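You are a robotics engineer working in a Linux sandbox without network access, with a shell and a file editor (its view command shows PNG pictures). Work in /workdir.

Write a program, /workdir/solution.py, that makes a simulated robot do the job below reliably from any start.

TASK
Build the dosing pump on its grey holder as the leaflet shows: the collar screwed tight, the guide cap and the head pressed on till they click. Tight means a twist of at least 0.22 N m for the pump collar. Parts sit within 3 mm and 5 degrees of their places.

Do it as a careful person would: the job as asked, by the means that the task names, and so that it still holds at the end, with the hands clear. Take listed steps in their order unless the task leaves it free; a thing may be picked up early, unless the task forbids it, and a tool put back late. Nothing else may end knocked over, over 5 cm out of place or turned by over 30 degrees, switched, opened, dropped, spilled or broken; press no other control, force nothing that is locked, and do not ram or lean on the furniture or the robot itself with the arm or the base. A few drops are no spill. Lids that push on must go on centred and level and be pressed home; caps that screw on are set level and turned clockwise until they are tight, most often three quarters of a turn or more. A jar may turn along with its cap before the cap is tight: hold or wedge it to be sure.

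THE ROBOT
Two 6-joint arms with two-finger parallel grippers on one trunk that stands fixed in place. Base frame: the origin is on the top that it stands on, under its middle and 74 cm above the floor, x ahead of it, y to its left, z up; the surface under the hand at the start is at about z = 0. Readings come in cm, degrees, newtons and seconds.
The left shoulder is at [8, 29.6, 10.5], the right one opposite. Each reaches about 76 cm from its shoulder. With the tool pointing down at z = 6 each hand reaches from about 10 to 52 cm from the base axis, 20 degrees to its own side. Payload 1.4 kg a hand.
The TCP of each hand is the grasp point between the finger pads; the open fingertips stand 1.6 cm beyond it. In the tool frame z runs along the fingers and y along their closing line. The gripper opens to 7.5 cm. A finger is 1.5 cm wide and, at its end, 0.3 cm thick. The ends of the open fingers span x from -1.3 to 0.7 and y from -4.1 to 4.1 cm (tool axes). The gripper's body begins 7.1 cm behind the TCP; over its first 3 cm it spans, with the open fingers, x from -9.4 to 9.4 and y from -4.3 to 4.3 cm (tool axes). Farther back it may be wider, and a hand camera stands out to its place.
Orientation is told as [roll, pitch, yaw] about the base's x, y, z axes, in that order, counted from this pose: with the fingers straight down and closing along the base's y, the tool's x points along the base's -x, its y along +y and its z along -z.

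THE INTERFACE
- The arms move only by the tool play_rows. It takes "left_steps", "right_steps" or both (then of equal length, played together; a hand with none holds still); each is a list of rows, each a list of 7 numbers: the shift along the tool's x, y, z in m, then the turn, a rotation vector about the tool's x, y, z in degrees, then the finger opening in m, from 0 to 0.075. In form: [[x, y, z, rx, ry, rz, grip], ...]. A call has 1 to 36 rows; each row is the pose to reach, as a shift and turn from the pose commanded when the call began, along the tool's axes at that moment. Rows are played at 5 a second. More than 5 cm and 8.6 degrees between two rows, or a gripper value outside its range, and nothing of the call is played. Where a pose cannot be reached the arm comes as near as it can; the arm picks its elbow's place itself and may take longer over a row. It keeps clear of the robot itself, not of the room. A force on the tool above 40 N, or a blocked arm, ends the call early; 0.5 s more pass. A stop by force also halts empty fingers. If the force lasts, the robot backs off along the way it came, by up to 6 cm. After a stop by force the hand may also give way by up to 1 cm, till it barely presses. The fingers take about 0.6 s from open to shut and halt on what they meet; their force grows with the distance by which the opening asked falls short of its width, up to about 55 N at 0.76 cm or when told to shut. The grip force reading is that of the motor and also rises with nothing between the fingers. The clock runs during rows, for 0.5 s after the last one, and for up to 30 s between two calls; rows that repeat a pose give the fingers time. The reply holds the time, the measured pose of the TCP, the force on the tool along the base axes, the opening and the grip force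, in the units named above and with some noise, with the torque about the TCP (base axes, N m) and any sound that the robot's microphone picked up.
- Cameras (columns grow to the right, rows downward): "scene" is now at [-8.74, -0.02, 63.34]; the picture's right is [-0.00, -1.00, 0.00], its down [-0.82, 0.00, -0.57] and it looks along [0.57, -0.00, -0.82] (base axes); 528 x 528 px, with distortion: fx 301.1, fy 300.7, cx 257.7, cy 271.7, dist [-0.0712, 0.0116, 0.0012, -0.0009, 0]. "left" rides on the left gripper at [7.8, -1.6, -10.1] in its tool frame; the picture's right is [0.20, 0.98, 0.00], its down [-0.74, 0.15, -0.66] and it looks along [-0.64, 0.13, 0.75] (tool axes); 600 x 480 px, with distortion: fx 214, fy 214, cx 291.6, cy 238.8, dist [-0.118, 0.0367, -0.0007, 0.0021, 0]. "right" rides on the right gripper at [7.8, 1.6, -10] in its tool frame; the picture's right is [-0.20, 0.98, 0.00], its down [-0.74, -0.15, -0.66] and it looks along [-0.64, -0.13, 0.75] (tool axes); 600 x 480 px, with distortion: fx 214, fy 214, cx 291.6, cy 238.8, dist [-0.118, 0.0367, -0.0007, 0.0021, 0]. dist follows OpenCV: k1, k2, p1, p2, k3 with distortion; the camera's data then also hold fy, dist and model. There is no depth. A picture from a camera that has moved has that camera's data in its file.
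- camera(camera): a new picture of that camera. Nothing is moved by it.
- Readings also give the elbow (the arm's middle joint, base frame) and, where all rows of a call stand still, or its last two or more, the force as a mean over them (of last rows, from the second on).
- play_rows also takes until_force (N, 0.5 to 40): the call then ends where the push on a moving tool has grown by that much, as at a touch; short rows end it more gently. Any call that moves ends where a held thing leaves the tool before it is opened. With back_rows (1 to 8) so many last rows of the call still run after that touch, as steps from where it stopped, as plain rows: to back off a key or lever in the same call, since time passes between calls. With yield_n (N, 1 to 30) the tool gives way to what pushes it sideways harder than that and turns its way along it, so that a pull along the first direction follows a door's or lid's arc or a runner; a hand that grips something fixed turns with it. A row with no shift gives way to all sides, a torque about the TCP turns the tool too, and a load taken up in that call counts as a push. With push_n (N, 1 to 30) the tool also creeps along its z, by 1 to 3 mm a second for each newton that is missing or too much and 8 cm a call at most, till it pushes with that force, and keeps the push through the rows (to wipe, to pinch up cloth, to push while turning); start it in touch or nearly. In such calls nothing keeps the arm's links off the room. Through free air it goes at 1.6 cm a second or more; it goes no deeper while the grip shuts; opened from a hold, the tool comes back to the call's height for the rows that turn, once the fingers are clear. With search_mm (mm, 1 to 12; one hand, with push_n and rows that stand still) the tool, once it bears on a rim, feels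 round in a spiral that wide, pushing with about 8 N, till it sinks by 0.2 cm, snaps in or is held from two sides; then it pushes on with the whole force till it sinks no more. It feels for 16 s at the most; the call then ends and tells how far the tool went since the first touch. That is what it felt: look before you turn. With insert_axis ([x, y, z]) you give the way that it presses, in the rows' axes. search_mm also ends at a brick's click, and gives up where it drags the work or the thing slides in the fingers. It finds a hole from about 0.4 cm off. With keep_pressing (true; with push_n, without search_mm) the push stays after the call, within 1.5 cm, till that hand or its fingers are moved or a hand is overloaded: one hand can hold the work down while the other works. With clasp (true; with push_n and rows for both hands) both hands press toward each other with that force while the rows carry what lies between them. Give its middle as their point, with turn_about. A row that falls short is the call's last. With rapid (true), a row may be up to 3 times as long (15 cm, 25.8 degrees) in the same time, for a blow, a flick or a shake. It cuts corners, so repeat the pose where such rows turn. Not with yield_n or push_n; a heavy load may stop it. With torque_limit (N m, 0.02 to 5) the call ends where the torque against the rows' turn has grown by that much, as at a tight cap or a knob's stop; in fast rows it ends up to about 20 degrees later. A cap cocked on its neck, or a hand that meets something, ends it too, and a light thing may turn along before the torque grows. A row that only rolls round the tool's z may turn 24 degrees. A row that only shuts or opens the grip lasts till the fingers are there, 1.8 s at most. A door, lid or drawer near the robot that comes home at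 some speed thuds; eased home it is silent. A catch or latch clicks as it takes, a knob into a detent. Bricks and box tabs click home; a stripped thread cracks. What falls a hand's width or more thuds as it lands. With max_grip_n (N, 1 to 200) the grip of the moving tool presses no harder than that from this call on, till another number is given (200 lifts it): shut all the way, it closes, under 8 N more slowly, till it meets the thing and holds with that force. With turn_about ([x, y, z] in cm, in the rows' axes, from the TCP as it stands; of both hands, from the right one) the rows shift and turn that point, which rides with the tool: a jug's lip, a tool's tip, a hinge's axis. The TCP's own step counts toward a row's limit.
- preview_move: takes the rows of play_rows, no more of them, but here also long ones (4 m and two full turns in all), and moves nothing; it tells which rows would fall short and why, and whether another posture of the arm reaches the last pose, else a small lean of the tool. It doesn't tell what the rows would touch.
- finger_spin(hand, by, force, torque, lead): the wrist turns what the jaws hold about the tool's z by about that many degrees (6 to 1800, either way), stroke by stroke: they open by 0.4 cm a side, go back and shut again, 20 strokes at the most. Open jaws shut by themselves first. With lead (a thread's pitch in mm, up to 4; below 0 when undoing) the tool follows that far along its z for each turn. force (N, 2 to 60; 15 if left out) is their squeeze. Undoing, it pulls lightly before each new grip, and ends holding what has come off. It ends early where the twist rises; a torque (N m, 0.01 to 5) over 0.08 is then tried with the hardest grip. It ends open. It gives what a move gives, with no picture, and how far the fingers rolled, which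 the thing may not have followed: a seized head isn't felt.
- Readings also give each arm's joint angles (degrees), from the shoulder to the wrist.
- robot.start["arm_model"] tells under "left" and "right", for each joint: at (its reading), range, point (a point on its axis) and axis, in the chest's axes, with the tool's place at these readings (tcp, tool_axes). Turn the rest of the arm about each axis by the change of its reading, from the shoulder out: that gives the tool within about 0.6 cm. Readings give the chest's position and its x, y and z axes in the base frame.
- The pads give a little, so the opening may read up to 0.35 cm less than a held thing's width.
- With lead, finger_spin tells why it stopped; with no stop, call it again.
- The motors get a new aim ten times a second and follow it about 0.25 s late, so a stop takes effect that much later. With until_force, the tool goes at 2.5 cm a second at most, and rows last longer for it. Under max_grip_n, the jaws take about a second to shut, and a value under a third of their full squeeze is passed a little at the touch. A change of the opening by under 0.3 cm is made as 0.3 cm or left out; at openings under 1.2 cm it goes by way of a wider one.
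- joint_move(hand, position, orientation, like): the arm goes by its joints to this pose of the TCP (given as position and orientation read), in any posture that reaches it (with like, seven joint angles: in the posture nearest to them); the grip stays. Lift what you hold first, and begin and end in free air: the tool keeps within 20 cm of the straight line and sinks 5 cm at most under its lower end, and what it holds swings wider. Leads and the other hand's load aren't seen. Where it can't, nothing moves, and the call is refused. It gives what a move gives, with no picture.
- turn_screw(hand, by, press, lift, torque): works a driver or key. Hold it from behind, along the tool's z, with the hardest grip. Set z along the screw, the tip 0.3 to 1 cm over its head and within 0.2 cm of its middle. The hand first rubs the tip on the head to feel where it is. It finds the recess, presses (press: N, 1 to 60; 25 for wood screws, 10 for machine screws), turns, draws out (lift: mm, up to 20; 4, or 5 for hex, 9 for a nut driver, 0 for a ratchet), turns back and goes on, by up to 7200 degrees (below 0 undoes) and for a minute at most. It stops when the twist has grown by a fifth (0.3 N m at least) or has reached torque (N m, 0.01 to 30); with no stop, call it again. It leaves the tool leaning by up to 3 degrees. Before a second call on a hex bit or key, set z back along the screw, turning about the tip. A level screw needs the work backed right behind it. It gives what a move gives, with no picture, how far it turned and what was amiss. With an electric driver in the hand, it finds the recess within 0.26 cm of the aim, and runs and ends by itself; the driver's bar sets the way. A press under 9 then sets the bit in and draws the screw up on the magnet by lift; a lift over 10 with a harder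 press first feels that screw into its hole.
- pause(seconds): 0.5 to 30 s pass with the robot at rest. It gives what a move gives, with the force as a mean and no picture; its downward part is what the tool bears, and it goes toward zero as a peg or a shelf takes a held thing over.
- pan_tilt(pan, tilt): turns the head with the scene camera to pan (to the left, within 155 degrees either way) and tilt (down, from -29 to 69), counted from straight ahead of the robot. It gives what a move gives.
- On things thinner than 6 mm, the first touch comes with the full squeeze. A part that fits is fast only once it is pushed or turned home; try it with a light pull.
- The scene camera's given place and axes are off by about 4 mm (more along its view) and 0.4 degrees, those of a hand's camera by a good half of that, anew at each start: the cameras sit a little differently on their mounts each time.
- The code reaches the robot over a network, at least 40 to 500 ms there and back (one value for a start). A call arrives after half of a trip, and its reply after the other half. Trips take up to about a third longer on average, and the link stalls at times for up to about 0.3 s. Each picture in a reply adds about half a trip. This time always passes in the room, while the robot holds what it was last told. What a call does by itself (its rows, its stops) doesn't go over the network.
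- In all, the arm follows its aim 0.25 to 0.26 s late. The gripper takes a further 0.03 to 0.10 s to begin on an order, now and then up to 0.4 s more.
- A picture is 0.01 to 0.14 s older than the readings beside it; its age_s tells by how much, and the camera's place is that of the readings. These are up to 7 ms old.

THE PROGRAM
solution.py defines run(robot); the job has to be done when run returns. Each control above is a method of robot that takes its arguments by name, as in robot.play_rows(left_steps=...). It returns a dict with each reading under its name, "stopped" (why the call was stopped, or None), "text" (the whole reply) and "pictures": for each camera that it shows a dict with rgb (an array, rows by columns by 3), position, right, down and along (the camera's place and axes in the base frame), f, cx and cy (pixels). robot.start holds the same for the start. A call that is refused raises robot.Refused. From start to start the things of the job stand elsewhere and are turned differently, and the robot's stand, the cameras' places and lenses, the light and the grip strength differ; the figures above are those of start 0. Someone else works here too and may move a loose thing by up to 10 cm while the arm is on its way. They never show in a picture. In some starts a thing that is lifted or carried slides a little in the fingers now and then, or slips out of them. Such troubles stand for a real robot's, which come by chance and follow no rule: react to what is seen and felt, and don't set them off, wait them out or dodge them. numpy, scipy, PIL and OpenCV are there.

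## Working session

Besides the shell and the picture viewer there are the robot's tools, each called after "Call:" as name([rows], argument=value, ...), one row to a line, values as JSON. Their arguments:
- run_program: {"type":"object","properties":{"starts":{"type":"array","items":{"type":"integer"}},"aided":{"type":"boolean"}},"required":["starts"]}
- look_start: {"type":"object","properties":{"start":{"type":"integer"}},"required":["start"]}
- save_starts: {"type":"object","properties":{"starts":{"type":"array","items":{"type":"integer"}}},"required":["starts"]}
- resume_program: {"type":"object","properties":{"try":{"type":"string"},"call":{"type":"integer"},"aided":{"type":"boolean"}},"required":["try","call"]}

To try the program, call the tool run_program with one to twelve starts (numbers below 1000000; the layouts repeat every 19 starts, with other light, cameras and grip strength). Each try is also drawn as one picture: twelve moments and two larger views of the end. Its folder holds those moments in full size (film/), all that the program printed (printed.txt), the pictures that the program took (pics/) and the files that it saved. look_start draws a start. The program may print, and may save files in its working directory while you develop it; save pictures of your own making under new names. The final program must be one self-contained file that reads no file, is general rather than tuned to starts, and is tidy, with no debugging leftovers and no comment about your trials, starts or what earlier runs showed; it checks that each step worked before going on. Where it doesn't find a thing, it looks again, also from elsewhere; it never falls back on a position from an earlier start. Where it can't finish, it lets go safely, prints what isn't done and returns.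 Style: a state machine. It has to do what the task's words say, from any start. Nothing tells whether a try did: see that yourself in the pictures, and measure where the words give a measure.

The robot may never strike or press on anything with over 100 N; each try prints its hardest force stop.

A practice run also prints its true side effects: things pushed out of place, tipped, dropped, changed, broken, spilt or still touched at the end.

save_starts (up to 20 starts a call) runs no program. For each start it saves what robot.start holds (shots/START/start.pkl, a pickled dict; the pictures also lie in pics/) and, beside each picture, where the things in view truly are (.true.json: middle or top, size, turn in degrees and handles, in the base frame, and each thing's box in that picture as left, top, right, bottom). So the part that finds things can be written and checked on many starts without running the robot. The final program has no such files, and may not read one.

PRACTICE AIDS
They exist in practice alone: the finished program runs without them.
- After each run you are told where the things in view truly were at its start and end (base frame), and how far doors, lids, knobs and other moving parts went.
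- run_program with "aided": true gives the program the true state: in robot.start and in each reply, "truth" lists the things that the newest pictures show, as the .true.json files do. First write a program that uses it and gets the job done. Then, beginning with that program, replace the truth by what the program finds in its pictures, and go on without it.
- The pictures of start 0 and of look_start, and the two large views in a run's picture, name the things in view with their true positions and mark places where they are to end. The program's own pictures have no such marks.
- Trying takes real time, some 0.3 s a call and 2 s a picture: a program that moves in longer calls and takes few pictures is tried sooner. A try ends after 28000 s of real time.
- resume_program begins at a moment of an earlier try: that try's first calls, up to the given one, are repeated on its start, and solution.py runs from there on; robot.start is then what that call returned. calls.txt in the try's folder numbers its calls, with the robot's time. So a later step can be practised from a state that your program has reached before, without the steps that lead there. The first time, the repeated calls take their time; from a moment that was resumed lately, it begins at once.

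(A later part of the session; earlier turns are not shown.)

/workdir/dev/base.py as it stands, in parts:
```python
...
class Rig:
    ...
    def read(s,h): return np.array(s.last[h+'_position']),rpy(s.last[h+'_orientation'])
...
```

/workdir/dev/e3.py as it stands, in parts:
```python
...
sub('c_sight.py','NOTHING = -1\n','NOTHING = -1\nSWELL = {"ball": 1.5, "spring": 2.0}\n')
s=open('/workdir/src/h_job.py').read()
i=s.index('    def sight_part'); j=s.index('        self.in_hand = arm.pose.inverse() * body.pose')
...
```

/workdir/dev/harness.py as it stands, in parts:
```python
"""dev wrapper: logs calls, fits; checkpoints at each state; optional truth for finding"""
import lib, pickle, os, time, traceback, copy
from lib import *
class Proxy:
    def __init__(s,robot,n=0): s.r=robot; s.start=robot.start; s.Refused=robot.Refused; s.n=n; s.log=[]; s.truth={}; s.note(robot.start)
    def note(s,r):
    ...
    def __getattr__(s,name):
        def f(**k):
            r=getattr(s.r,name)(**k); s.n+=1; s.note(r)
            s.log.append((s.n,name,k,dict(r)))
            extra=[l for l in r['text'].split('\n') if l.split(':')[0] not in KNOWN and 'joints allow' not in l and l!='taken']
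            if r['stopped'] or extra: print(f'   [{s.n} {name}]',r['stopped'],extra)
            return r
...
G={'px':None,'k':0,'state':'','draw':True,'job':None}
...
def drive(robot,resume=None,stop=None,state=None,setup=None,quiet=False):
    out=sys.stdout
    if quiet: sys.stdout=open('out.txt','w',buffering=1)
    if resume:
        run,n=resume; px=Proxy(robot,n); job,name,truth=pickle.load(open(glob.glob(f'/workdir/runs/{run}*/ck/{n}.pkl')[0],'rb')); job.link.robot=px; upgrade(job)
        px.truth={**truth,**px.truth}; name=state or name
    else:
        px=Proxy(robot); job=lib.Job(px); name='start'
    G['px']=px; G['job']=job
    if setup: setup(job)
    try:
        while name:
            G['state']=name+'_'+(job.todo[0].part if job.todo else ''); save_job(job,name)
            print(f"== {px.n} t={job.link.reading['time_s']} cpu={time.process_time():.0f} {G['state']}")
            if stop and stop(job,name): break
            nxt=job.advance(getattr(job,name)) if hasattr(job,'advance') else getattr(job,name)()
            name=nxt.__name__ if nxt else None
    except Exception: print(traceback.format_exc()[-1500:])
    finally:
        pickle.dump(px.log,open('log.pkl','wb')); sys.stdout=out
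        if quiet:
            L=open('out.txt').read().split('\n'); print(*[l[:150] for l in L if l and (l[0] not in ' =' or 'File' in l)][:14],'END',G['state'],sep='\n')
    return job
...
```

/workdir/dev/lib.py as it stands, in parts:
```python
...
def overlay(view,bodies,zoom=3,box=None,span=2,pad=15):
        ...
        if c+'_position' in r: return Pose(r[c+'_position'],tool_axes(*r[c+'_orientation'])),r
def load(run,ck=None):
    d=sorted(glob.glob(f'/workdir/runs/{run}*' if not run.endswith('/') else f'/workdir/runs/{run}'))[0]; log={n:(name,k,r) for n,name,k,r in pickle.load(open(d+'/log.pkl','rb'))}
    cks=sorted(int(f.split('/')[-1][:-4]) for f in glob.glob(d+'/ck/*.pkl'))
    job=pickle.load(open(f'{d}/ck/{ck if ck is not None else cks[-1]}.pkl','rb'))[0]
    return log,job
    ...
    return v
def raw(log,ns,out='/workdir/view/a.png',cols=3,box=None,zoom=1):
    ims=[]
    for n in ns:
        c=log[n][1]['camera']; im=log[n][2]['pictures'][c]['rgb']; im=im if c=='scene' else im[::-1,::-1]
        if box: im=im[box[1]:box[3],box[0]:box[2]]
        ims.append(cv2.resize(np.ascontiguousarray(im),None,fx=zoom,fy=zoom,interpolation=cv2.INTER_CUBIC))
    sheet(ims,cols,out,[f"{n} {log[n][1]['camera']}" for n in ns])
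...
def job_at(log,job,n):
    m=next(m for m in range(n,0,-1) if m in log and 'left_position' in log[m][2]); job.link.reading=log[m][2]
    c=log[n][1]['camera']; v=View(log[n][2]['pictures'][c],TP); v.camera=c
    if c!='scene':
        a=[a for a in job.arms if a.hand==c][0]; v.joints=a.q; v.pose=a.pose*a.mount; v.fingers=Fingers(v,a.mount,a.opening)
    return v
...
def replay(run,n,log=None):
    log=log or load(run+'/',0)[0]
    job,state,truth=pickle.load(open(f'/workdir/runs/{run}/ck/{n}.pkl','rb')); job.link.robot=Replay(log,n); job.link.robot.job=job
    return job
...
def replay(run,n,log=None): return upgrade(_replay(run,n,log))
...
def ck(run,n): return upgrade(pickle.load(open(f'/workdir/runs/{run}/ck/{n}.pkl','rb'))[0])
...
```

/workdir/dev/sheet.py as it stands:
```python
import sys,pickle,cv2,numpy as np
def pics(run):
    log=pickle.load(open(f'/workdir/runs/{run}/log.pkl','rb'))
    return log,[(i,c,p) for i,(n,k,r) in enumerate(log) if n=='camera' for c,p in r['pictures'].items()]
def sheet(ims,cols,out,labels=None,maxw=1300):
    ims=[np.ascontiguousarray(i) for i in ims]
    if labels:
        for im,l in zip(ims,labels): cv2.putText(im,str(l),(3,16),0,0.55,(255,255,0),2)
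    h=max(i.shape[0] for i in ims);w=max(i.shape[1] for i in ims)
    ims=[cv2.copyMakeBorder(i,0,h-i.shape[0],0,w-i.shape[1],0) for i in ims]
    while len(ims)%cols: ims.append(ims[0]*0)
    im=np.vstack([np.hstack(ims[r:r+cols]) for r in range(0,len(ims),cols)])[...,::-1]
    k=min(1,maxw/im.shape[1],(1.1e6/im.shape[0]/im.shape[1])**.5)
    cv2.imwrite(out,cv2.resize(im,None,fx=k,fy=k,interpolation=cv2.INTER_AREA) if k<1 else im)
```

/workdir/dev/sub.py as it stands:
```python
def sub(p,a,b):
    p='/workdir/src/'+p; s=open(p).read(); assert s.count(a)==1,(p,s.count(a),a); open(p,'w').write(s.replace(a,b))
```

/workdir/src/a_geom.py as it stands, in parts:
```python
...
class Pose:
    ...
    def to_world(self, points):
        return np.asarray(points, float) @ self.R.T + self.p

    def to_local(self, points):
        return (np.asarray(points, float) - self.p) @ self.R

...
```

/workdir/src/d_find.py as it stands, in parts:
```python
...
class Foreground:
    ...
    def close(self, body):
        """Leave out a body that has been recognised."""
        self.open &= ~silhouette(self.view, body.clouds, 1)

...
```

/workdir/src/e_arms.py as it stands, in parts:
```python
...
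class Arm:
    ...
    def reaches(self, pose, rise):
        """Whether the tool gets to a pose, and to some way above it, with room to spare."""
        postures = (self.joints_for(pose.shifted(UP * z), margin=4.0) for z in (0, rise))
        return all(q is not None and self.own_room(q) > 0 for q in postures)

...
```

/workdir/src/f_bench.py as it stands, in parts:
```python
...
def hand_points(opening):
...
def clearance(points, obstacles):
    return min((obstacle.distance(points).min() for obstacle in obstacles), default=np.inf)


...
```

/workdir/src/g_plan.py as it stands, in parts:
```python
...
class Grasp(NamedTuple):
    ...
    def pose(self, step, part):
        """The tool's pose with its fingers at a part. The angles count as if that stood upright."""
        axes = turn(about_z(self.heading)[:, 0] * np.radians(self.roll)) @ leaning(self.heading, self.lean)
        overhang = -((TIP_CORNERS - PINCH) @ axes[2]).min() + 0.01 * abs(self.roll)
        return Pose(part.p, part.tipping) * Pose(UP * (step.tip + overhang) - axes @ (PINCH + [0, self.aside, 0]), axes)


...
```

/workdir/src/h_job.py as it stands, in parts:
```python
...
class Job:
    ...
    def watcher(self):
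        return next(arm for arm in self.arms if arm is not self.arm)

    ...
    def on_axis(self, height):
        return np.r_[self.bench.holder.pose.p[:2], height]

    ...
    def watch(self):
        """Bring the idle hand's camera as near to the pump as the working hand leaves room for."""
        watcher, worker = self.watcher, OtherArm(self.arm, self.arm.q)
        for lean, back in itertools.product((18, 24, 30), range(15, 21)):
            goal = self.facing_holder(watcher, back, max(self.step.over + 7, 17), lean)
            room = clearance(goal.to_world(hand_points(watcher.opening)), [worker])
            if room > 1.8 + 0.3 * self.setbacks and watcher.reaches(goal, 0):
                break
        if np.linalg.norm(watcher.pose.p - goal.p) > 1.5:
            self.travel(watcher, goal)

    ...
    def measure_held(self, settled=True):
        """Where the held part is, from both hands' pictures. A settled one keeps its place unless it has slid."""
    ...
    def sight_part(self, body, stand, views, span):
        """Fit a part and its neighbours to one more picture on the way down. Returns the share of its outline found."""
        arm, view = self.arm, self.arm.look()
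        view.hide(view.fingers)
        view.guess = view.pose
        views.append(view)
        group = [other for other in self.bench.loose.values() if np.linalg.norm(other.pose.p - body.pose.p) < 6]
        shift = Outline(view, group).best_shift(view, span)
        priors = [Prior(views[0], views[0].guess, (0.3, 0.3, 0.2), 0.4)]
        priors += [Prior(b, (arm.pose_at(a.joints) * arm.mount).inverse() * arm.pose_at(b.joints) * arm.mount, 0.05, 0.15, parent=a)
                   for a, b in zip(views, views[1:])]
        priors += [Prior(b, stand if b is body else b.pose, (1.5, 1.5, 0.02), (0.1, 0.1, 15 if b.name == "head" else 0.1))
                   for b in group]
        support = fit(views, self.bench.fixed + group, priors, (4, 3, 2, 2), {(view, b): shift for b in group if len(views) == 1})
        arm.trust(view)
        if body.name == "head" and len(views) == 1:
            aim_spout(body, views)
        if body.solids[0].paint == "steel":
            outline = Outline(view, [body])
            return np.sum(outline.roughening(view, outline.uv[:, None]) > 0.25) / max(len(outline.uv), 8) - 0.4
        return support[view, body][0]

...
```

```bash
cd /workdir/dev && cat > t38.py <<'E'
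"""replay the pick fits with other spans"""
from lib import *
import lib,re
cases=[]
for d in sorted(glob.glob('/workdir/runs/03[13]*')):
    run=d.split('/')[-1]
    if not glob.glob(d+'/out.txt'): continue
    txt=open(d+'/out.txt').read(); log=None
    for m in re.finditer(r'== (\d+) t=\S+ cpu=\S+ pick_(\w+)\n((?:[^=].*\n)*)',txt):
        k=len(re.findall(r'  part \[(.*?)\]',m.group(3)))
        if not k: continue
        log=log or load(run+'/',0)[0]; n=int(m.group(1)); job=ck(run,n)
        cam=next(k for k in range(n+1,n+30) if k in log and log[k][0]=='camera')
        cases.append((run,m.group(2),pickle.dumps(job),{k:log[k] for k in range(n-3,cam+1)},cam))
F=lib.fit
def evaluate(spans):
    lib.fit=lambda v,b,p,s,sh:F(v,b,p,spans,sh)
    R=[]
    for run,part,pj,log,cam in cases:
        job=pickle.loads(pj); body=job.bench.loose[part]; job.arm.look=lambda:job_at(log,job,cam)
        s=job.sight_part(body,body.pose,[],24); R.append(np.r_[s,job.arm.pose.to_local(body.pose.p)])
    return np.array(R)
A=evaluate((4,3,2,2)); B=evaluate((7,5,3,2,2))
for c,a,b in zip(cases,A,B):
    if abs(a[0]-b[0])>.08 or np.abs(a-b)[1:].max()>.15: print(c[0],c[1],a[0].round(2),b[0].round(2),(b-a)[1:])
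print(len(A),A[:,0].mean(),B[:,0].mean())
E
timeout 570 python t38.py
```

```text
Traceback (most recent call last):
  File "/workdir/dev/t38.py", line 12, in <module>
    log=log or load(run+'/',0)[0]; n=int(m.group(1)); job=ck(run,n)
               ~~~~^^^^^^^^^^^
  File "/workdir/dev/lib.py", line 66, in load
    d=sorted(glob.glob(f'/workdir/runs/{run}*' if not run.endswith('/') else f'/workdir/runs/{run}'))[0]; log={n:(name,k,r) for n,name,k,r in pickle.load(open(d+'/log.pkl','rb'))}
                                                                                                                                                          ~~~~^^^^^^^^^^^^^^^^^^^
FileNotFoundError: [Errno 2] No such file or directory: '/workdir/runs/033_start44//log.pkl'
```

```bash
cd /workdir/dev && df -h /workdir | tail -1; tail -5 ../runs/033_start44/out.txt | cut -c1-200; rm -rf ../runs/033_start44; timeout 570 python t38.py
```

```text
/dev/vda        252G   16G   67G  19% /
     nudge err [-0.08  0.05]
     nudge err [-0.04 -0.02]
  held [-0.12  0.09 10.45] tilt 0.4 yaw 53 sup [0.8  0.64] in [ 2.31 -0.04  6.71] o 1.29 F [-0.2, -0.4, -0.1] true [32.8, -5.0, 14.1] tilt 1 z [10.3, 18.0]
== 407 t=699.2 cpu=144 insert_piston
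     nudge err [-0.16]
031_start22 ball 0.6 0.6 [-0.07  0.01  0.18]
031_start38 ball 0.6 0.6 [ 0.22  0.17 -0.14]
031_start41 ball 0.6 0.6 [-0.09  0.02  0.21]
031_start41 spring 0.52 0.52 [-0.16 -0.03  0.08]
031_start50 barrel 0.1 0.12 [-0.1   0.17  0.09]
031_start50 spring 0.6 0.6 [-0.07 -0.03  0.21]
033_start40 barrel 0.11 0.12 [-0.08 -0.01  0.18]
033_start42 ball 0.6 0.6 [-0.21  0.13  0.08]
033_start53 cage 0.98 0.91 [-0.09  0.03  0.29]
033_start60 barrel 0.43 0.91 [ 0.07  0.06 -0.17]
033_start60 spring 0.33 0.25 [-0.3  -0.08  0.02]
150 0.8281850926958664 0.8308198377301823
```

```bash
cd /workdir/dev && cat > /tmp/x.py <<'E'
from sub import sub
sub('h_job.py','''        support = fit(views, self.bench.fixed + group, priors, (4, 3, 2, 2), {(view, b): shift for b in group if len(views) == 1})
''','''        shifts = {(view, b): shift for b in group if len(views) == 1}
        support = fit(views, self.bench.fixed + group, priors, (7, 5, 3, 2, 2) if body.name == "barrel" else (4, 3, 2, 2), shifts)
''')
E
PYTHONPATH=. python /tmp/x.py; awk '/find_spring/{f=1} /find_piston/{f=0} f' ../runs/033_start60/out.txt | grep -v "slide err\|anchor" | cut -c1-190; python rep.py 033 spring
```

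```text
== 269 t=484.4 cpu=121 find_spring
  scan 1 cap(25,-16) coll(42,7) head(40,-23) pist(13,-6) spri(43,-11)
== 271 t=488.8 cpu=124 approach_spring
  grasp right [27.54 22.    4.8   0.    0.  ] radial 28
== 272 t=495.8 cpu=124 pick_spring
  part [ 43.54 -10.71  -0.  ] sup 0.33 toolerr [-0.56 -0.16  4.3 ] true [43.9, -10.8, 1.5] tilt 0 z [0.0, 3.0]
  part [ 43.56 -10.71   0.  ] sup 0.39 toolerr [0.09 0.05 1.98] true [43.9, -10.8, 1.5] tilt 0 z [0.0, 3.0]
  part [ 43.62 -10.7   -0.  ] sup 0.40 toolerr [ 0.03 -0.1   0.8 ] true [43.9, -10.8, 1.5] tilt 0 z [0.0, 3.0]
  part [ 43.67 -10.7   -0.  ] sup 0.48 toolerr [-0.03  0.03  0.07] true [43.9, -10.8, 1.5] tilt 0 z [0.0, 3.0]
  grip (0, 10) 2.57 10.5
== 281 t=506.4 cpu=126 carry_spring
== 283 t=514.5 cpu=126 align_spring
  held [ 0.24 -0.19 12.49] tilt 0.7 yaw 21 sup [0.68 0.31] in [ 0.93 -0.02  3.33] o 2.57 F [1.3, 2.6, 2.3] true [28.0, -5.4, 14.3] tilt 0 z [12.8, 15.8]
  held [ 0.05 -0.13 11.3 ] tilt 0.4 yaw 21 sup [0.7  0.37] in [ 0.93 -0.03  3.32] o 2.57 F [3.5, 2.0, 1.7] true [27.7, -5.3, 13.1] tilt 1 z [11.6, 14.7]
  held [-0.   -0.01 10.45] tilt 0.2 yaw 22 sup [0.74 0.28] in [ 0.92 -0.04  3.32] o 2.57 F [2.5, 1.8, 2.2] true [27.7, -5.2, 12.3] tilt 1 z [10.8, 13.8]
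== 291 t=521.9 cpu=132 insert_spring
     nudge err [0.1]
  held [-0.04 -0.04  9.77] tilt 1.5 yaw 22 sup [0.57 0.32] in [ 0.95 -0.04  3.34] o 2.57 F [0.1, -0.8, 1.9] true [27.7, -5.2, 11.6] tilt 2 z [10.1, 13.2]
  held [ 0.01 -0.02  8.73] tilt 1.3 yaw 23 sup [0.67 0.35] in [ 0.98 -0.09  3.3 ] o 2.57 F [2.4, 2.6, 2.3] true [27.7, -5.1, 10.5] tilt 1 z [9.0, 12.0]
== 297 t=529.0 cpu=135 let_go_spring
  grip (3.9000000000000004,) 3.86 0.1
== 299 t=533.5 cpu=135 check_spring
== 299 t=533.5 cpu=135 peek_spring
  inside spring
== 302 t=540.4 cpu=135 done_spring
033_start40
 206 spri 56 o2.53 5x 62/72>55/56 d0.16 z8.66 t0.5 T1/8.6 a1   l0/22
033_start42
 164 spri 54 o2.58 7x 61/65>75/58 d0.11 z8.88 t0.3 T4/8.7 a0   r-0/22
033_start43
 193 spri 55 o2.53 8x 53/71>70/46 d0.33 z8.58 t2.8 T1/8.7 a0   r0/22
033_start47
 162 spri 58 o2.56 5x 48/61>49/56 d0.10 z8.77 t0.1 T0/8.7 a0   r0/22
033_start52
 171 spri 46 o2.52 6x 59/50>59/59 d0.13 z8.70 t0.4 T1/8.8 a0   l-0/22
033_start53
 197 spri 53 o2.52 9x 65/47>56/50 d0.09 z8.78 t0.4 T1/8.7 a0   r-1/22
033_start60
 269 spri 33 o2.57 5x 68/31>67/35 d0.02 z8.73 t1.3 T1/9.0 a0   r-0/22
```

```bash
cd /workdir/dev && ls ../runs/033_start60/fits | awk -F_ '$1>=283 && $1<=297'; cat > /tmp/w.py <<'E'
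from lib import *
run='033_start60'
log=load(run+'/',0)[0]; job=replay(run,283,log)
import lib
keep=[]
F=lib.fit
def f(v,b,*a,**k):
    r=F(v,b,*a,**k)
    if job.held in b: keep.append([overlay(x,[job.held],330,pad=25) for x in v])
    return r
lib.fit=f
job.measure_held(settled=False); print(job.held.pose.p-job.on_axis(0))
sheet([i for k in keep for i in k][:6],6,'/workdir/view/a.png')
E
PYTHONPATH=.:$PYTHONPATH python /tmp/w.py
```

```text
0285_align_spring_75.jpg
0285_align_spring_76.jpg
0285_align_spring_77.jpg
0288_align_spring_78.jpg
0288_align_spring_79.jpg
0288_align_spring_80.jpg
0291_align_spring_81.jpg
0291_align_spring_82.jpg
0291_align_spring_83.jpg
0294_insert_spring_84.jpg
0294_insert_spring_85.jpg
0294_insert_spring_86.jpg
0297_insert_spring_87.jpg
0297_insert_spring_88.jpg
0297_insert_spring_89.jpg
[ 0.24 -0.19 12.49]
```

View /workdir/view/a.png

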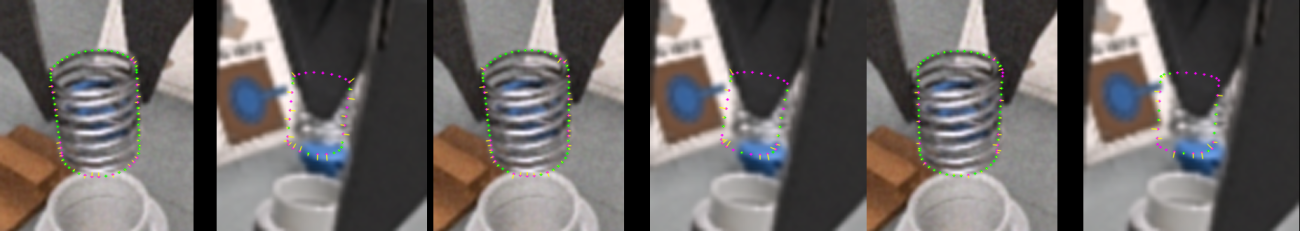

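```bash
cd /workdir/dev && cat > /tmp/x.py <<'E'
from sub import sub
sub('h_job.py','''            room = clearance(goal.to_world(hand_points(watcher.opening)), [worker])
            if room > 1.8 + 0.3 * self.setbacks and watcher.reaches(goal, 0):
                break
''','''            if clearance(goal.to_world(OPEN_HAND), [worker]) > 1.8 + 0.3 * self.setbacks and watcher.reaches(goal, 0):
                break
        watcher.grip = Arm.WIDEST
''')
E
PYTHONPATH=. python /tmp/x.py; cd ../runs/032_start53; ls pics/*.png | sed 's/pics.//; s/.png//' | tr '\n' ' ' | sed 's/_scene/S/g; s/_left/l/g; s/_right/r/g' | cut -c1-900; grep -n "joint_move" calls.txt | tr '\n' ';' | cut -c1-600
```

```text
000l 000r 000S 009S 010S 011l 013l 016l 018l 021l 023r 026r 029r 031r 034r 036S 039l 041l 043l 046l 053l 054r 057l 058r 060l 061r 064l 065r 067l 068r 071l 072r 080l 081r 085S 088l 090l 092l 096l 104l 105r 107l 108r 110l 111r 114l 115r 117l 118r 120l 121r 125l 126r 130S 132l 134l 137l 139l 145l 146r 148l 149r 151l 152r 158l 159r 164l 165r 169l 170r 172l 173r 179l 182S 184l 186l 188l 190l 196l 197r 200l 201r 203l 204r 206l 207r 213l 216S 218r 220r 222r 224r 233r 236S 238l 241l 243l 245l 251l 252r 254l 255r 257l 258r 260l 261r 264l 265r 267l 268r 273l 277S 279r 281r 283r 285r 291r 292l 294r 295l 297r 298l 300r 301l 303r 304l 308r 309l 312S 314l 316l 318l 320l 326l 327r 329l 330r 332l 333r 335l 336r 338l 339r 341l 342r 345l 346r 349l 350r 355l 363l 371l 379l 387l 395l 415l 416r 419S 422r 424r 426r 428r 433r 434l 435l 436r 438r 439l 442r 443l 448r 449l 451r 452l 454r 455l 457r 458l 466r 467l 
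1:1 0.9 s joint_move;4:4 6.7 s joint_move;63:63 112.5 s joint_move;81:81 144.6 s joint_move;152:152 247.7 s joint_move;183:183 303.7 s joint_move;197:197 332.3 s joint_move;206:206 351.2 s joint_move;239:239 402.4 s joint_move;330:330 575.5 s joint_move;348:348 626.6 s joint_move;366:366 652.2 s joint_move;376:376 673.9 s joint_move;419:419 739.5 s joint_move;494:494 884.7 s joint_move;
```

```bash
cd /workdir/dev && cat > /tmp/w.py <<'E'
from lib import *
d='/workdir/runs/032_start53/pics/'
L=lambda n:cv2.imread(d+n+'.png')[...,::-1]
ims=[cv2.resize(L(n)[100:330,130:400],None,fx=1.5,fy=1.5) for n in('216_scene','236_scene')]+[np.ascontiguousarray(L(n)[::-1,::-1][130:475,120:480]) for n in('238_left','245_left','273_left')]
sheet(ims,3,'/workdir/view/a.png',['216','236','238','245','273'])
E
PYTHONPATH=.:$PYTHONPATH python /tmp/w.py
```

```text
(no output)
```

View /workdir/view/a.png

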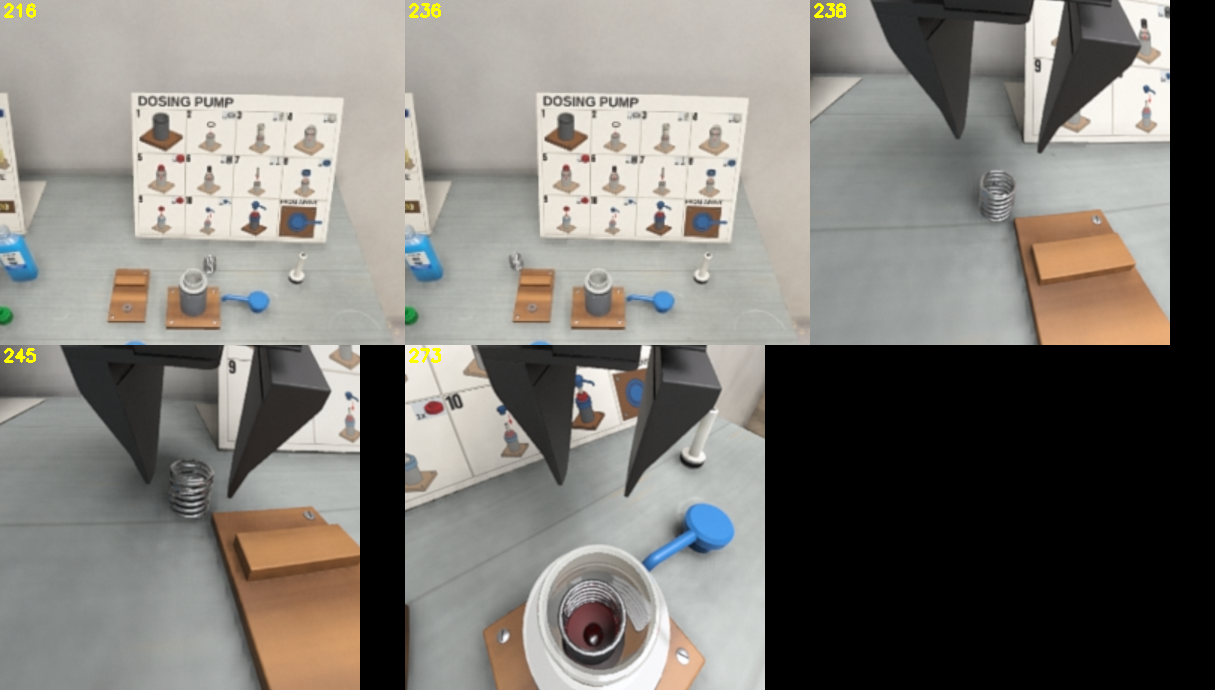

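Call:
run_program(starts=[44,79,49,51,54,55,56,57,58,61,62,63], aided=true)

```text
start 44: the simulator could not run this start; take another

start 79: the program ran to its end; ended at 969 s after 446 calls; force stops 0; side effects: none; picture: runs/034_start79/film.png
truly, at the start (base frame, cm): gasket middle [33.6, 6.9, 1.9], turned -90.0 degrees; pump barrel middle [18.8, 27.7, 4.2], turned -63.0 degrees; valve ball middle [33.6, 24.4, 0.8], turned -135.0 degrees; ball cage middle [42.4, -4.3, 0.9], turned 164.0 degrees; pump spring middle [43.9, -10.8, 1.5], turned -39.0 degrees; piston middle [13.4, -6.6, 3.8], turned -77.0 degrees; pump collar middle [42.1, 6.9, 1.1], turned -3.0 degrees; guide cap middle [25.8, -16.5, 1.0], turned 11.0 degrees; pump head middle [38.2, -23.2, 1.5], turned 173.0 degrees; blue dish soap bottle middle [36.0, 30.0, 6.9], turned -83.0 degrees; green screw cap middle [25.5, 31.0, 1.8], turned -90.0 degrees; blue nozzle middle [22.5, 37.0, 0.9], turned -90.0 degrees; yellow nozzle middle [23.5, 43.0, 0.9], turned -90.0 degrees; leaflet middle [56.9, -9.0, 13.3], turned -90.0 degrees; green dust cover middle [22.5, 50.0, 1.3], turned -90.0 degrees; leaflet middle [56.9, 54.0, 13.3], turned -90.0 degrees
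truly, at the end (base frame, cm): pump barrel middle [28.0, -5.0, 6.0], turned -92.0 degrees; piston middle [28.0, -4.9, 11.6], turned -101.0 degrees; pump collar middle [28.0, -5.0, 7.9], turned -35.0 degrees; guide cap middle [28.0, -5.0, 10.3], turned 25.0 degrees; pump head middle [28.1, -7.4, 15.5], turned -90.0 degrees; blue dish soap bottle middle [36.0, 30.0, 6.9], turned -83.0 degrees; green screw cap middle [25.5, 31.0, 1.8], turned -90.0 degrees; blue nozzle middle [22.5, 37.0, 0.9], turned -90.0 degrees; yellow nozzle middle [23.5, 43.0, 0.9], turned -90.0 degrees; green dust cover middle [22.5, 50.0, 1.3], turned -90.0 degrees; leaflet middle [56.9, 54.0, 13.3], turned -90.0 degrees; green dish soap bottle middle [37.0, 70.0, 6.9], turned -99.0 degrees; leaflet middle [56.9, -9.0, 13.3], turned -90.0 degrees
END
finish_

start 49: the program ran to its end; ended at 980 s after 458 calls; force stops 0; side effects: none; picture: runs/034_start49/film.png
truly, at the start (base frame, cm): gasket middle [38.8, 7.5, 1.9], turned -94.0 degrees; pump barrel middle [23.5, 6.8, 4.2], turned -108.0 degrees; valve ball middle [45.1, -8.8, 0.8], turned 13.0 degrees; ball cage middle [33.6, 19.7, 0.9], turned -133.0 degrees; pump spring middle [47.7, 12.0, 1.5], turned -63.0 degrees; piston middle [27.3, 17.5, 3.8], turned 70.0 degrees; pump collar middle [31.2, -17.7, 1.1], turned -8.0 degrees; guide cap middle [22.5, -25.8, 1.0], turned -58.0 degrees; pump head middle [46.1, -26.1, 1.5], turned 82.0 degrees; blue dish soap bottle middle [40.9, 30.0, 6.9], turned -82.0 degrees; green screw cap middle [30.5, 31.0, 1.8], turned -90.0 degrees; blue nozzle middle [27.5, 37.0, 0.9], turned -90.0 degrees; yellow nozzle middle [28.5, 43.0, 0.9], turned -90.0 degrees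; green dust cover middle [27.5, 50.0, 1.3], turned -90.0 degrees; leaflet middle [62.7, -10.1, 13.3], turned -90.0 degrees; leaflet middle [61.9, 54.0, 13.3], turned -90.0 degrees
truly, at the end (base frame, cm): pump barrel middle [33.0, -4.9, 6.0], turned -108.0 degrees; piston middle [33.1, -4.9, 11.6], turned 48.0 degrees; pump collar middle [33.0, -5.0, 7.9], turned 1.0 degrees; guide cap middle [33.0, -4.9, 10.3], turned 31.0 degrees; pump head middle [33.1, -7.5, 15.4], turned -90.0 degrees; blue nozzle middle [27.5, 37.0, 0.9], turned -90.0 degrees; green screw cap middle [30.5, 31.0, 1.8], turned -90.0 degrees; yellow nozzle middle [28.5, 43.0, 0.9], turned -90.0 degrees; blue dish soap bottle middle [40.9, 30.0, 6.9], turned -82.0 degrees; green dust cover middle [27.5, 50.0, 1.3], turned -90.0 degrees
END
finish_

start 51: the simulator could not run this start; take another

start 54: the program ran to its end; ended at 1094 s after 540 calls; force stops 0; side effects: none; picture: runs/034_start54/film.png
truly, at the start (base frame, cm): gasket middle [38.4, 7.7, 1.9], turned -99.0 degrees; pump barrel middle [36.4, 17.4, 4.2], turned 133.0 degrees; valve ball middle [48.0, 10.4, 0.8], turned -3.0 degrees; ball cage middle [46.8, 5.9, 0.9], turned 26.0 degrees; pump spring middle [42.6, -14.5, 1.5], turned -153.0 degrees; piston middle [24.3, -13.1, 3.8], turned -72.0 degrees; pump collar middle [27.5, -29.6, 1.1], turned 115.0 degrees; guide cap middle [17.7, -1.8, 1.0], turned -90.0 degrees; pump head middle [8.7, -8.7, 1.5], turned 148.0 degrees; blue dish soap bottle middle [41.0, 30.0, 6.9], turned -83.0 degrees; green screw cap middle [30.5, 31.0, 1.8], turned -90.0 degrees; blue nozzle middle [27.5, 37.0, 0.9], turned -90.0 degrees; yellow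 nozzle middle [28.5, 43.0, 0.9], turned -90.0 degrees; green dust cover middle [27.5, 50.0, 1.3], turned -90.0 degrees; leaflet middle [62.8, -9.2, 13.3], turned -91.0 degrees; leaflet middle [61.9, 54.0, 13.3], turned -90.0 degrees
truly, at the end (base frame, cm): pump barrel middle [33.0, -5.1, 6.0], turned 128.0 degrees; piston middle [33.1, -5.1, 11.6], turned -75.0 degrees; pump collar middle [33.0, -5.0, 7.9], turned 149.0 degrees; guide cap middle [33.0, -5.1, 10.3], turned -113.0 degrees; pump head middle [33.1, -7.5, 15.4], turned -90.0 degrees; blue nozzle middle [27.5, 37.0, 0.9], turned -90.0 degrees; green screw cap middle [30.5, 31.0, 1.8], turned -90.0 degrees; yellow nozzle middle [28.5, 43.0, 0.9], turned -90.0 degrees; blue dish soap bottle middle [41.0, 30.0, 6.9], turned -83.0 degrees; green dust cover middle [27.5, 50.0, 1.3], turned -90.0 degrees; green dish soap bottle middle [42.0, 70.0, 6.9], turned -99.0 degrees
barrel: it is not where it was seen
END
finish_

start 55: the program did not end by itself; ended at 273 s after 111 calls; force stops 0; side effects: none; picture: runs/034_start55/film.png
truly, at the start (base frame, cm): gasket middle [39.0, 12.2, 1.9], turned -92.0 degrees; pump barrel middle [14.3, 3.1, 4.2], turned 169.0 degrees; valve ball middle [49.2, -15.0, 0.8], turned 17.0 degrees; ball cage middle [43.9, -8.0, 0.9], turned -88.0 degrees; pump spring middle [22.2, -1.3, 1.5], turned -27.0 degrees; piston middle [49.5, 8.3, 3.8], turned -174.0 degrees; pump collar middle [42.0, -16.4, 1.1], turned -35.0 degrees; guide cap middle [43.4, 3.2, 1.0], turned -155.0 degrees; pump head middle [27.4, -15.2, 1.5], turned 112.0 degrees; blue dish soap bottle middle [41.0, 35.0, 6.9], turned -83.0 degrees; green screw cap middle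 [30.5, 36.0, 1.8], turned -90.0 degrees; blue nozzle middle [27.5, 42.0, 0.9], turned -90.0 degrees; yellow nozzle middle [28.5, 48.0, 0.9], turned -90.0 degrees; leaflet middle [63.1, -5.6, 13.3], turned -90.0 degrees; green dust cover middle [27.5, 55.0, 1.3], turned -90.0 degrees; leaflet middle [61.9, 59.0, 13.3], turned -90.0 degrees
truly, at the end (base frame, cm): gasket middle [32.9, 0.0, 8.2], turned -107.0 degrees; pump barrel middle [14.3, 3.1, 4.2], turned 169.0 degrees; valve ball middle [49.2, -15.0, 0.8], turned 17.0 degrees; ball cage middle [43.9, -8.0, 0.9], turned -88.0 degrees; pump spring middle [22.2, -1.3, 1.5], turned -27.0 degrees; piston middle [49.5, 8.3, 3.8], turned -174.0 degrees; pump collar middle [42.0, -16.4, 1.1], turned -35.0 degrees; guide cap middle [43.4, 3.2, 1.0], turned -155.0 degrees; pump head middle [27.4, -15.2, 1.5], turned 112.0 degrees; blue dish soap bottle middle [41.0, 35.0, 6.9], turned -83.0 degrees; green screw cap middle [30.5, 36.0, 1.8], turned -90.0 degrees; blue nozzle middle [27.5, 42.0, 0.9], turned -90.0 degrees; yellow nozzle middle [28.5, 48.0, 0.9], turned -90.0 degrees; green dust cover middle [27.5, 55.0, 1.3], turned -90.0 degrees; leaflet middle [61.9, 59.0, 13.3], turned -90.0 degrees; leaflet middle [63.1, -5.6, 13.3], turned -90.0 degrees

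start 56: the program ran to its end; ended at 1106 s after 481 calls; force stops 0; side effects: none; picture: runs/034_start56/film.png
truly, at the start (base frame, cm): gasket middle [37.7, 12.2, 1.9], turned -91.0 degrees; pump barrel middle [29.9, 24.6, 4.2], turned 83.0 degrees; valve ball middle [48.6, 21.1, 0.8], turned -112.0 degrees; ball cage middle [14.0, 12.2, 0.9], turned 89.0 degrees; pump spring middle [28.2, -9.0, 1.5], turned 139.0 degrees; piston middle [42.0, -9.1, 3.8], turned 33.0 degrees; pump collar middle [27.7, -17.5, 1.1], turned 104.0 degrees; guide cap middle [42.9, -1.8, 1.0], turned 118.0 degrees; pump head middle [42.2, -20.6, 1.5], turned 126.0 degrees; blue dish soap bottle middle [41.0, 35.0, 6.9], turned -83.0 degrees; green screw cap middle [30.5, 36.0, 1.8], turned -90.0 degrees; blue nozzle middle [27.5, 42.0, 0.9], turned -90.0 degrees; yellow nozzle middle [28.5, 48.0, 0.9], turned -90.0 degrees; leaflet middle [62.1, -7.6, 13.3], turned -90.0 degrees; green dust cover middle [27.5, 55.0, 1.3], turned -90.0 degrees; leaflet middle [61.9, 59.0, 13.3], turned -90.0 degrees
truly, at the end (base frame, cm): piston middle [33.0, 0.1, 11.6], turned 51.0 degrees; pump collar middle [33.0, 0.0, 7.9], turned 115.0 degrees; guide cap middle [33.0, 0.0, 10.3], turned 129.0 degrees; pump head middle [33.1, -2.4, 15.4], turned -89.0 degrees; green screw cap middle [30.5, 36.0, 1.8], turned -90.0 degrees; blue nozzle middle [27.5, 42.0, 0.9], turned -90.0 degrees; blue dish soap bottle middle [41.0, 35.0, 6.9], turned -83.0 degrees; yellow nozzle middle [28.5, 48.0, 0.9], turned -90.0 degrees; green dust cover middle [27.5, 55.0, 1.3], turned -90.0 degrees
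END
finish_

start 57: the program ran to its end; ended at 982 s after 459 calls; force stops 0; side effects: none; picture: runs/034_start57/film.png
truly, at the start (base frame, cm): gasket middle [38.6, 12.5, 1.9], turned -97.0 degrees; pump barrel middle [32.3, 24.0, 4.2], turned 87.0 degrees; valve ball middle [33.7, 7.1, 0.8], turned 131.0 degrees; ball cage middle [40.0, 6.3, 0.9], turned 180.0 degrees; pump spring middle [46.0, 2.5, 1.5], turned 0.0 degrees; piston middle [38.9, -17.6, 3.8], turned -49.0 degrees; pump collar middle [31.6, -24.0, 1.1], turned 85.0 degrees; guide cap middle [23.2, -10.1, 1.0], turned -100.0 degrees; pump head middle [46.2, -11.6, 1.5], turned 69.0 degrees; blue dish soap bottle middle [41.0, 35.0, 6.9], turned -83.0 degrees; green screw cap middle [30.5, 36.0, 1.8], turned -90.0 degrees; blue nozzle middle [27.5, 42.0, 0.9], turned -90.0 degrees; yellow nozzle middle [28.5, 48.0, 0.9], turned -90.0 degrees; leaflet middle [62.8, 1.1, 13.3], turned -91.0 degrees; green dust cover middle [27.5, 55.0, 1.3], turned -90.0 degrees; leaflet middle [61.9, 59.0, 13.3], turned -90.0 degrees
truly, at the end (base frame, cm): piston middle [33.0, 0.0, 11.6], turned -22.0 degrees; pump collar middle [33.0, 0.0, 7.9], turned 113.0 degrees; guide cap middle [33.0, 0.0, 10.3], turned -101.0 degrees; pump head middle [33.1, -2.5, 15.5], turned -90.0 degrees; green screw cap middle [30.5, 36.0, 1.8], turned -90.0 degrees; blue nozzle middle [27.5, 42.0, 0.9], turned -90.0 degrees; blue dish soap bottle middle [41.0, 35.0, 6.9], turned -83.0 degrees; yellow nozzle middle [28.5, 48.0, 0.9], turned -90.0 degrees
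END
finish_

start 58: the simulator could not run this start; take another

start 61: the program ran to its end; ended at 973 s after 468 calls; force stops 0; side effects: none; picture: runs/034_start61/film.png
truly, at the start (base frame, cm): gasket middle [38.7, 12.5, 1.9], turned -90.0 degrees; pump barrel middle [21.9, 5.8, 4.2], turned -36.0 degrees; valve ball middle [42.7, 17.9, 0.8], turned 176.0 degrees; ball cage middle [49.9, 21.1, 0.9], turned 158.0 degrees; pump spring middle [23.1, -0.9, 1.5], turned 117.0 degrees; piston middle [47.1, 3.7, 3.8], turned 70.0 degrees; pump collar middle [36.8, -25.5, 1.1], turned 90.0 degrees; guide cap middle [47.3, -26.0, 1.0], turned 104.0 degrees; pump head middle [37.9, -13.9, 1.5], turned 24.0 degrees; blue dish soap bottle middle [41.0, 35.0, 6.9], turned -83.0 degrees; green screw cap middle [30.5, 36.0, 1.8], turned -90.0 degrees; blue nozzle middle [27.5, 42.0, 0.9], turned -90.0 degrees; yellow nozzle middle [28.5, 48.0, 0.9], turned -90.0 degrees; leaflet middle [62.0, -5.0, 13.3], turned -91.0 degrees; green dust cover middle [27.5, 55.0, 1.3], turned -90.0 degrees; leaflet middle [61.9, 59.0, 13.3], turned -90.0 degrees
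truly, at the end (base frame, cm): piston middle [33.0, 0.0, 11.6], turned 54.0 degrees; pump collar middle [33.0, 0.0, 7.9], turned 120.0 degrees; guide cap middle [32.9, 0.0, 10.3], turned 148.0 degrees; pump head middle [33.0, -2.4, 15.4], turned -89.0 degrees; green screw cap middle [30.5, 36.0, 1.8], turned -90.0 degrees; blue nozzle middle [27.5, 42.0, 0.9], turned -90.0 degrees; blue dish soap bottle middle [41.0, 35.0, 6.9], turned -83.0 degrees; yellow nozzle middle [28.5, 48.0, 0.9], turned -90.0 degrees
END
finish_

start 62: the simulator could not run this start; take another

start 63: the simulator could not run this start; take another
```

```bash
cd /workdir/runs; free -m; for s in 44 51 55 58 62 63; do echo "--- $s"; ls 034_start$s | tr '\n' ' '; echo; tail -3 034_start$s/out.txt | cut -c1-160; grep "^==" 034_start$s/out.txt | tail -1; grep -v "^[ =]" 034_start$s/out.txt | head -5 | cut -c1-120; tail -3 034_start$s/printed.txt 2>/dev/null| cut -c1-200; done; ps aux --sort=-rss | head -5 | cut -c1-200; dmesg 2>/dev/null | tail -5
```

```text
               total        used        free      shared  buff/cache   available
Mem:            3984         393        3000          13         842        3591
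Swap:              0           0           0
--- 44
ck fits out.txt pics printed.txt solution.py 
== 134 t=234.8 cpu=38 insert_gasket
     nudge err [0.3]
  held [ 0.04 -0.05  8.37] tilt 2.2 yaw -126 sup [0.57 0.55] in [-0.24  2.13  1.9 ] o 0.65 F [-3.6, -3.9, 1.8] true [33.3, -5.2, 8.6] tilt 1 z [8.3, 8.8]
== 134 t=234.8 cpu=38 insert_gasket
gasket: it does not sit right
gasket: the fingers have not got it
gasket: it does not sit right
gasket: the fingers have not got it
gasket: it does not sit right
--- 51
ck fits out.txt pics printed.txt solution.py 
== 115 t=183.5 cpu=40 find_ball
  scan 1 cap(32,-26) head(24,-15) cage(32,23) coll(43,-10) pist(39,-25) spri(23,-3) ball(32,21)
== 118 t=192.1 cpu=267 approach_ball
== 118 t=192.1 cpu=267 approach_ball
--- 55
calls.txt ck film film.png fits out.txt pics printed.txt solution.py 
== 102 t=206.0 cpu=45 find_barrel
  scan 1 cap(42,3) cage(42,-8) head(27,-17) coll(41,-16) pist(48,8) ball(48,-15) spri(21,-1)
== 104 t=210.2 cpu=48 look_around_barrel
== 104 t=210.2 cpu=48 look_around_barrel
barrel: it is not where it was seen
barrel: it is not where it was seen
--- 58
ck fits out.txt pics printed.txt solution.py 
  part [40.79  0.57 -0.  ] sup 0.60 toolerr [-0.07  0.09  1.95] true [41.6, 0.0, 0.8] tilt 0 z [0.0, 1.6]
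     slide err [-0.05  0.13 -0.24]
  part [41.2   0.59 -0.  ] sup 0.60 toolerr [-0.21  0.04  0.54] true [41.6, 0.0, 0.8] tilt 0 z [0.0, 1.6]
== 136 t=221.3 cpu=53 pick_ball
barrel: it is not where it was seen
--- 62
ck fits out.txt pics printed.txt solution.py 
== 163 t=232.2 cpu=49 find_cage
  scan 1 cap(42,-11) cage(19,10) head(46,-32) coll(22,-10) pist(24,-27) spri(32,-12)
== 165 t=245.8 cpu=269 approach_cage
== 165 t=245.8 cpu=269 approach_cage
--- 63
ck fits out.txt pics printed.txt solution.py 
== 124 t=175.9 cpu=42 find_ball
  scan 1 cap(43,-20) cage(21,4) head(15,-14) coll(24,-20) ball(27,20) pist(32,-35) spri(34,-27)
== 127 t=184.1 cpu=270 approach_ball
== 127 t=184.1 cpu=270 approach_ball
USER       PID %CPU %MEM    VSZ   RSS TTY      STAT START   TIME COMMAND
root         1  0.5  0.3  66412 14332 ?        S<Ll 07:20   3:47 /process_api --firecracker-init --addr 0.0.0.0:2024 --max-ws-buffer-size 32768 --block-local-connections --log-vsock-port 5002 --contro
agent     2784  0.0  0.1   7112  4240 ?        R    18:23   0:00 ps aux --sort=-rss
agent     2786  0.0  0.0   7696  3384 ?        S    18:23   0:00 cut -c1-200
```

```bash
cd /workdir/dev && python - <<'E'
s=open('harness.py').read()
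s=s.replace("s.n=n; s.log=[];","s.n=n; s.log=open('log.pkl','wb');").replace("s.log.append((s.n,name,k,dict(r)))","pickle.dump([(s.n,name,k,dict(r))],s.log); s.log.flush()").replace("pickle.dump(px.log,open('log.pkl','wb')); sys.stdout=out","px.log.close(); sys.stdout=out")
s=s.replace("""cpu={time.process_time():.0f} {G['state']}")""","""cpu={time.process_time():.0f}/{resource.getrusage(0).ru_maxrss>>10} {G['state']}")""").replace("import lib, pickle,","import resource, lib, pickle,")
open('harness.py','w').write(s)
s=open('lib.py').read()
s=s.replace("def load(run,ck=None):","""def records(path):
    f=open(path,'rb')
    while True:
        try: yield from pickle.load(f)
        except (EOFError,pickle.UnpicklingError): return
def load(run,ck=None):""").replace("in pickle.load(open(d+'/log.pkl','rb'))}","in records(d+'/log.pkl')}")
open('lib.py','w').write(s)
E
cd ../runs; awk '/insert_gasket/{f=1} f' 034_start44/out.txt | grep -v "anchor" | cut -c1-190 | head -48
```

```text
== 53 t=103.5 cpu=25 insert_gasket
     nudge err [0.39]
  held [-0.03  0.03  8.42] tilt 1.2 yaw -56 sup [0.53 0.46] in [-0.21  2.12  1.78] o 0.65 F [-2.5, -2.4, 4.5] true [33.2, -5.1, 8.7] tilt 1 z [8.4, 8.9]
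     slide err [ 0.04 -0.06  0.43]
  held [-0.03  0.1   8.37] tilt 2.4 yaw -55 sup [0.52 0.6 ] in [-0.26  2.18  1.91] o 0.65 F [-3.9, -2.2, 0.7] true [33.2, -5.1, 8.7] tilt 2 z [8.4, 9.0]
== 59 t=110.6 cpu=27 let_go_gasket
  grip (1.9,) 1.94 0.0
     slide err [-0.12 -0.08 -0.04]
  grip (0, 8) 1.06 21.0
  grip (1.9,) 1.86 0.0
     slide err [-0. -0. -0.]
== 64 t=121.0 cpu=27 check_gasket
  built gasket [0.21 0.31 8.06] tilt 0.6 yaw -89.5 0.68 true [33.3, -4.8, 8.2] tilt 0 z [8.0, 8.4]
gasket: it does not sit right
== 66 t=121.0 cpu=28 approach_gasket
  grasp right [43.02 22.    2.8   2.15  0.  ] radial 40
== 68 t=128.2 cpu=28 pick_gasket
  part [32.9  -4.91  8.06] sup 0.77 toolerr [0.3  0.03 4.38] true [33.3, -4.8, 8.2] tilt 0 z [8.0, 8.4]
     slide err [0.07 0.   0.  ]
  part [32.88 -4.91  8.07] sup 0.75 toolerr [ 0.08 -0.04  1.91] true [33.3, -4.8, 8.2] tilt 0 z [8.0, 8.4]
     slide err [ 0.05 -0.02  0.06]
  part [32.88 -4.92  8.08] sup 0.69 toolerr [ 0.09 -0.05  0.79] true [33.3, -4.8, 8.2] tilt 0 z [8.0, 8.4]
     slide err [-0.04 -0.02 -0.24]
  part [32.86 -4.93  8.09] sup 0.65 toolerr [-0.02 -0.05 -0.21] true [33.3, -4.8, 8.2] tilt 0 z [8.0, 8.4]
  grip (0, 12) 1.22 12.3
gasket: the fingers have not got it
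== 76 t=142.3 cpu=29 recover_gasket
  grip (1.9,) 1.94 0.0
     slide err [ 0.05 -0.05 -0.02]
== 78 t=145.5 cpu=29 check_gasket
  built gasket [0.23 0.31 8.04] tilt 0.8 yaw -89.5 0.76 true [33.3, -4.8, 8.2] tilt 0 z [8.0, 8.4]
gasket: it does not sit right
== 81 t=149.6 cpu=30 approach_gasket
  grasp right [12.99 22.    2.8   2.15  0.  ] radial 40
== 83 t=157.7 cpu=30 pick_gasket
  part [32.98 -4.9   8.03] sup 0.81 toolerr [0.15 0.36 4.12] true [33.3, -4.8, 8.2] tilt 0 z [8.0, 8.4]
     slide err [ 0.06 -0.06 -0.02]
  part [32.99 -4.9   8.01] sup 0.74 toolerr [-0.02  0.07  1.99] true [33.3, -4.8, 8.2] tilt 0 z [8.0, 8.4]
     slide err [-0.09  0.01 -0.13]
  part [33.  -4.9  8. ] sup 0.75 toolerr [-0.08 -0.02  0.67] true [33.3, -4.8, 8.2] tilt 0 z [8.0, 8.4]
     slide err [ 0.05  0.03 -0.09]
  part [33.01 -4.9   7.98] sup 0.76 toolerr [ 0.09 -0.   -0.06] true [33.3, -4.8, 8.2] tilt 0 z [8.0, 8.4]
  grip (0, 12) 1.06 19.0
gasket: the fingers have not got it
== 91 t=171.9 cpu=31 recover_gasket
  grip (1.9,) 1.86 0.2
     slide err [-0.01 -0.03  0.04]
== 93 t=175.4 cpu=31 check_gasket
```

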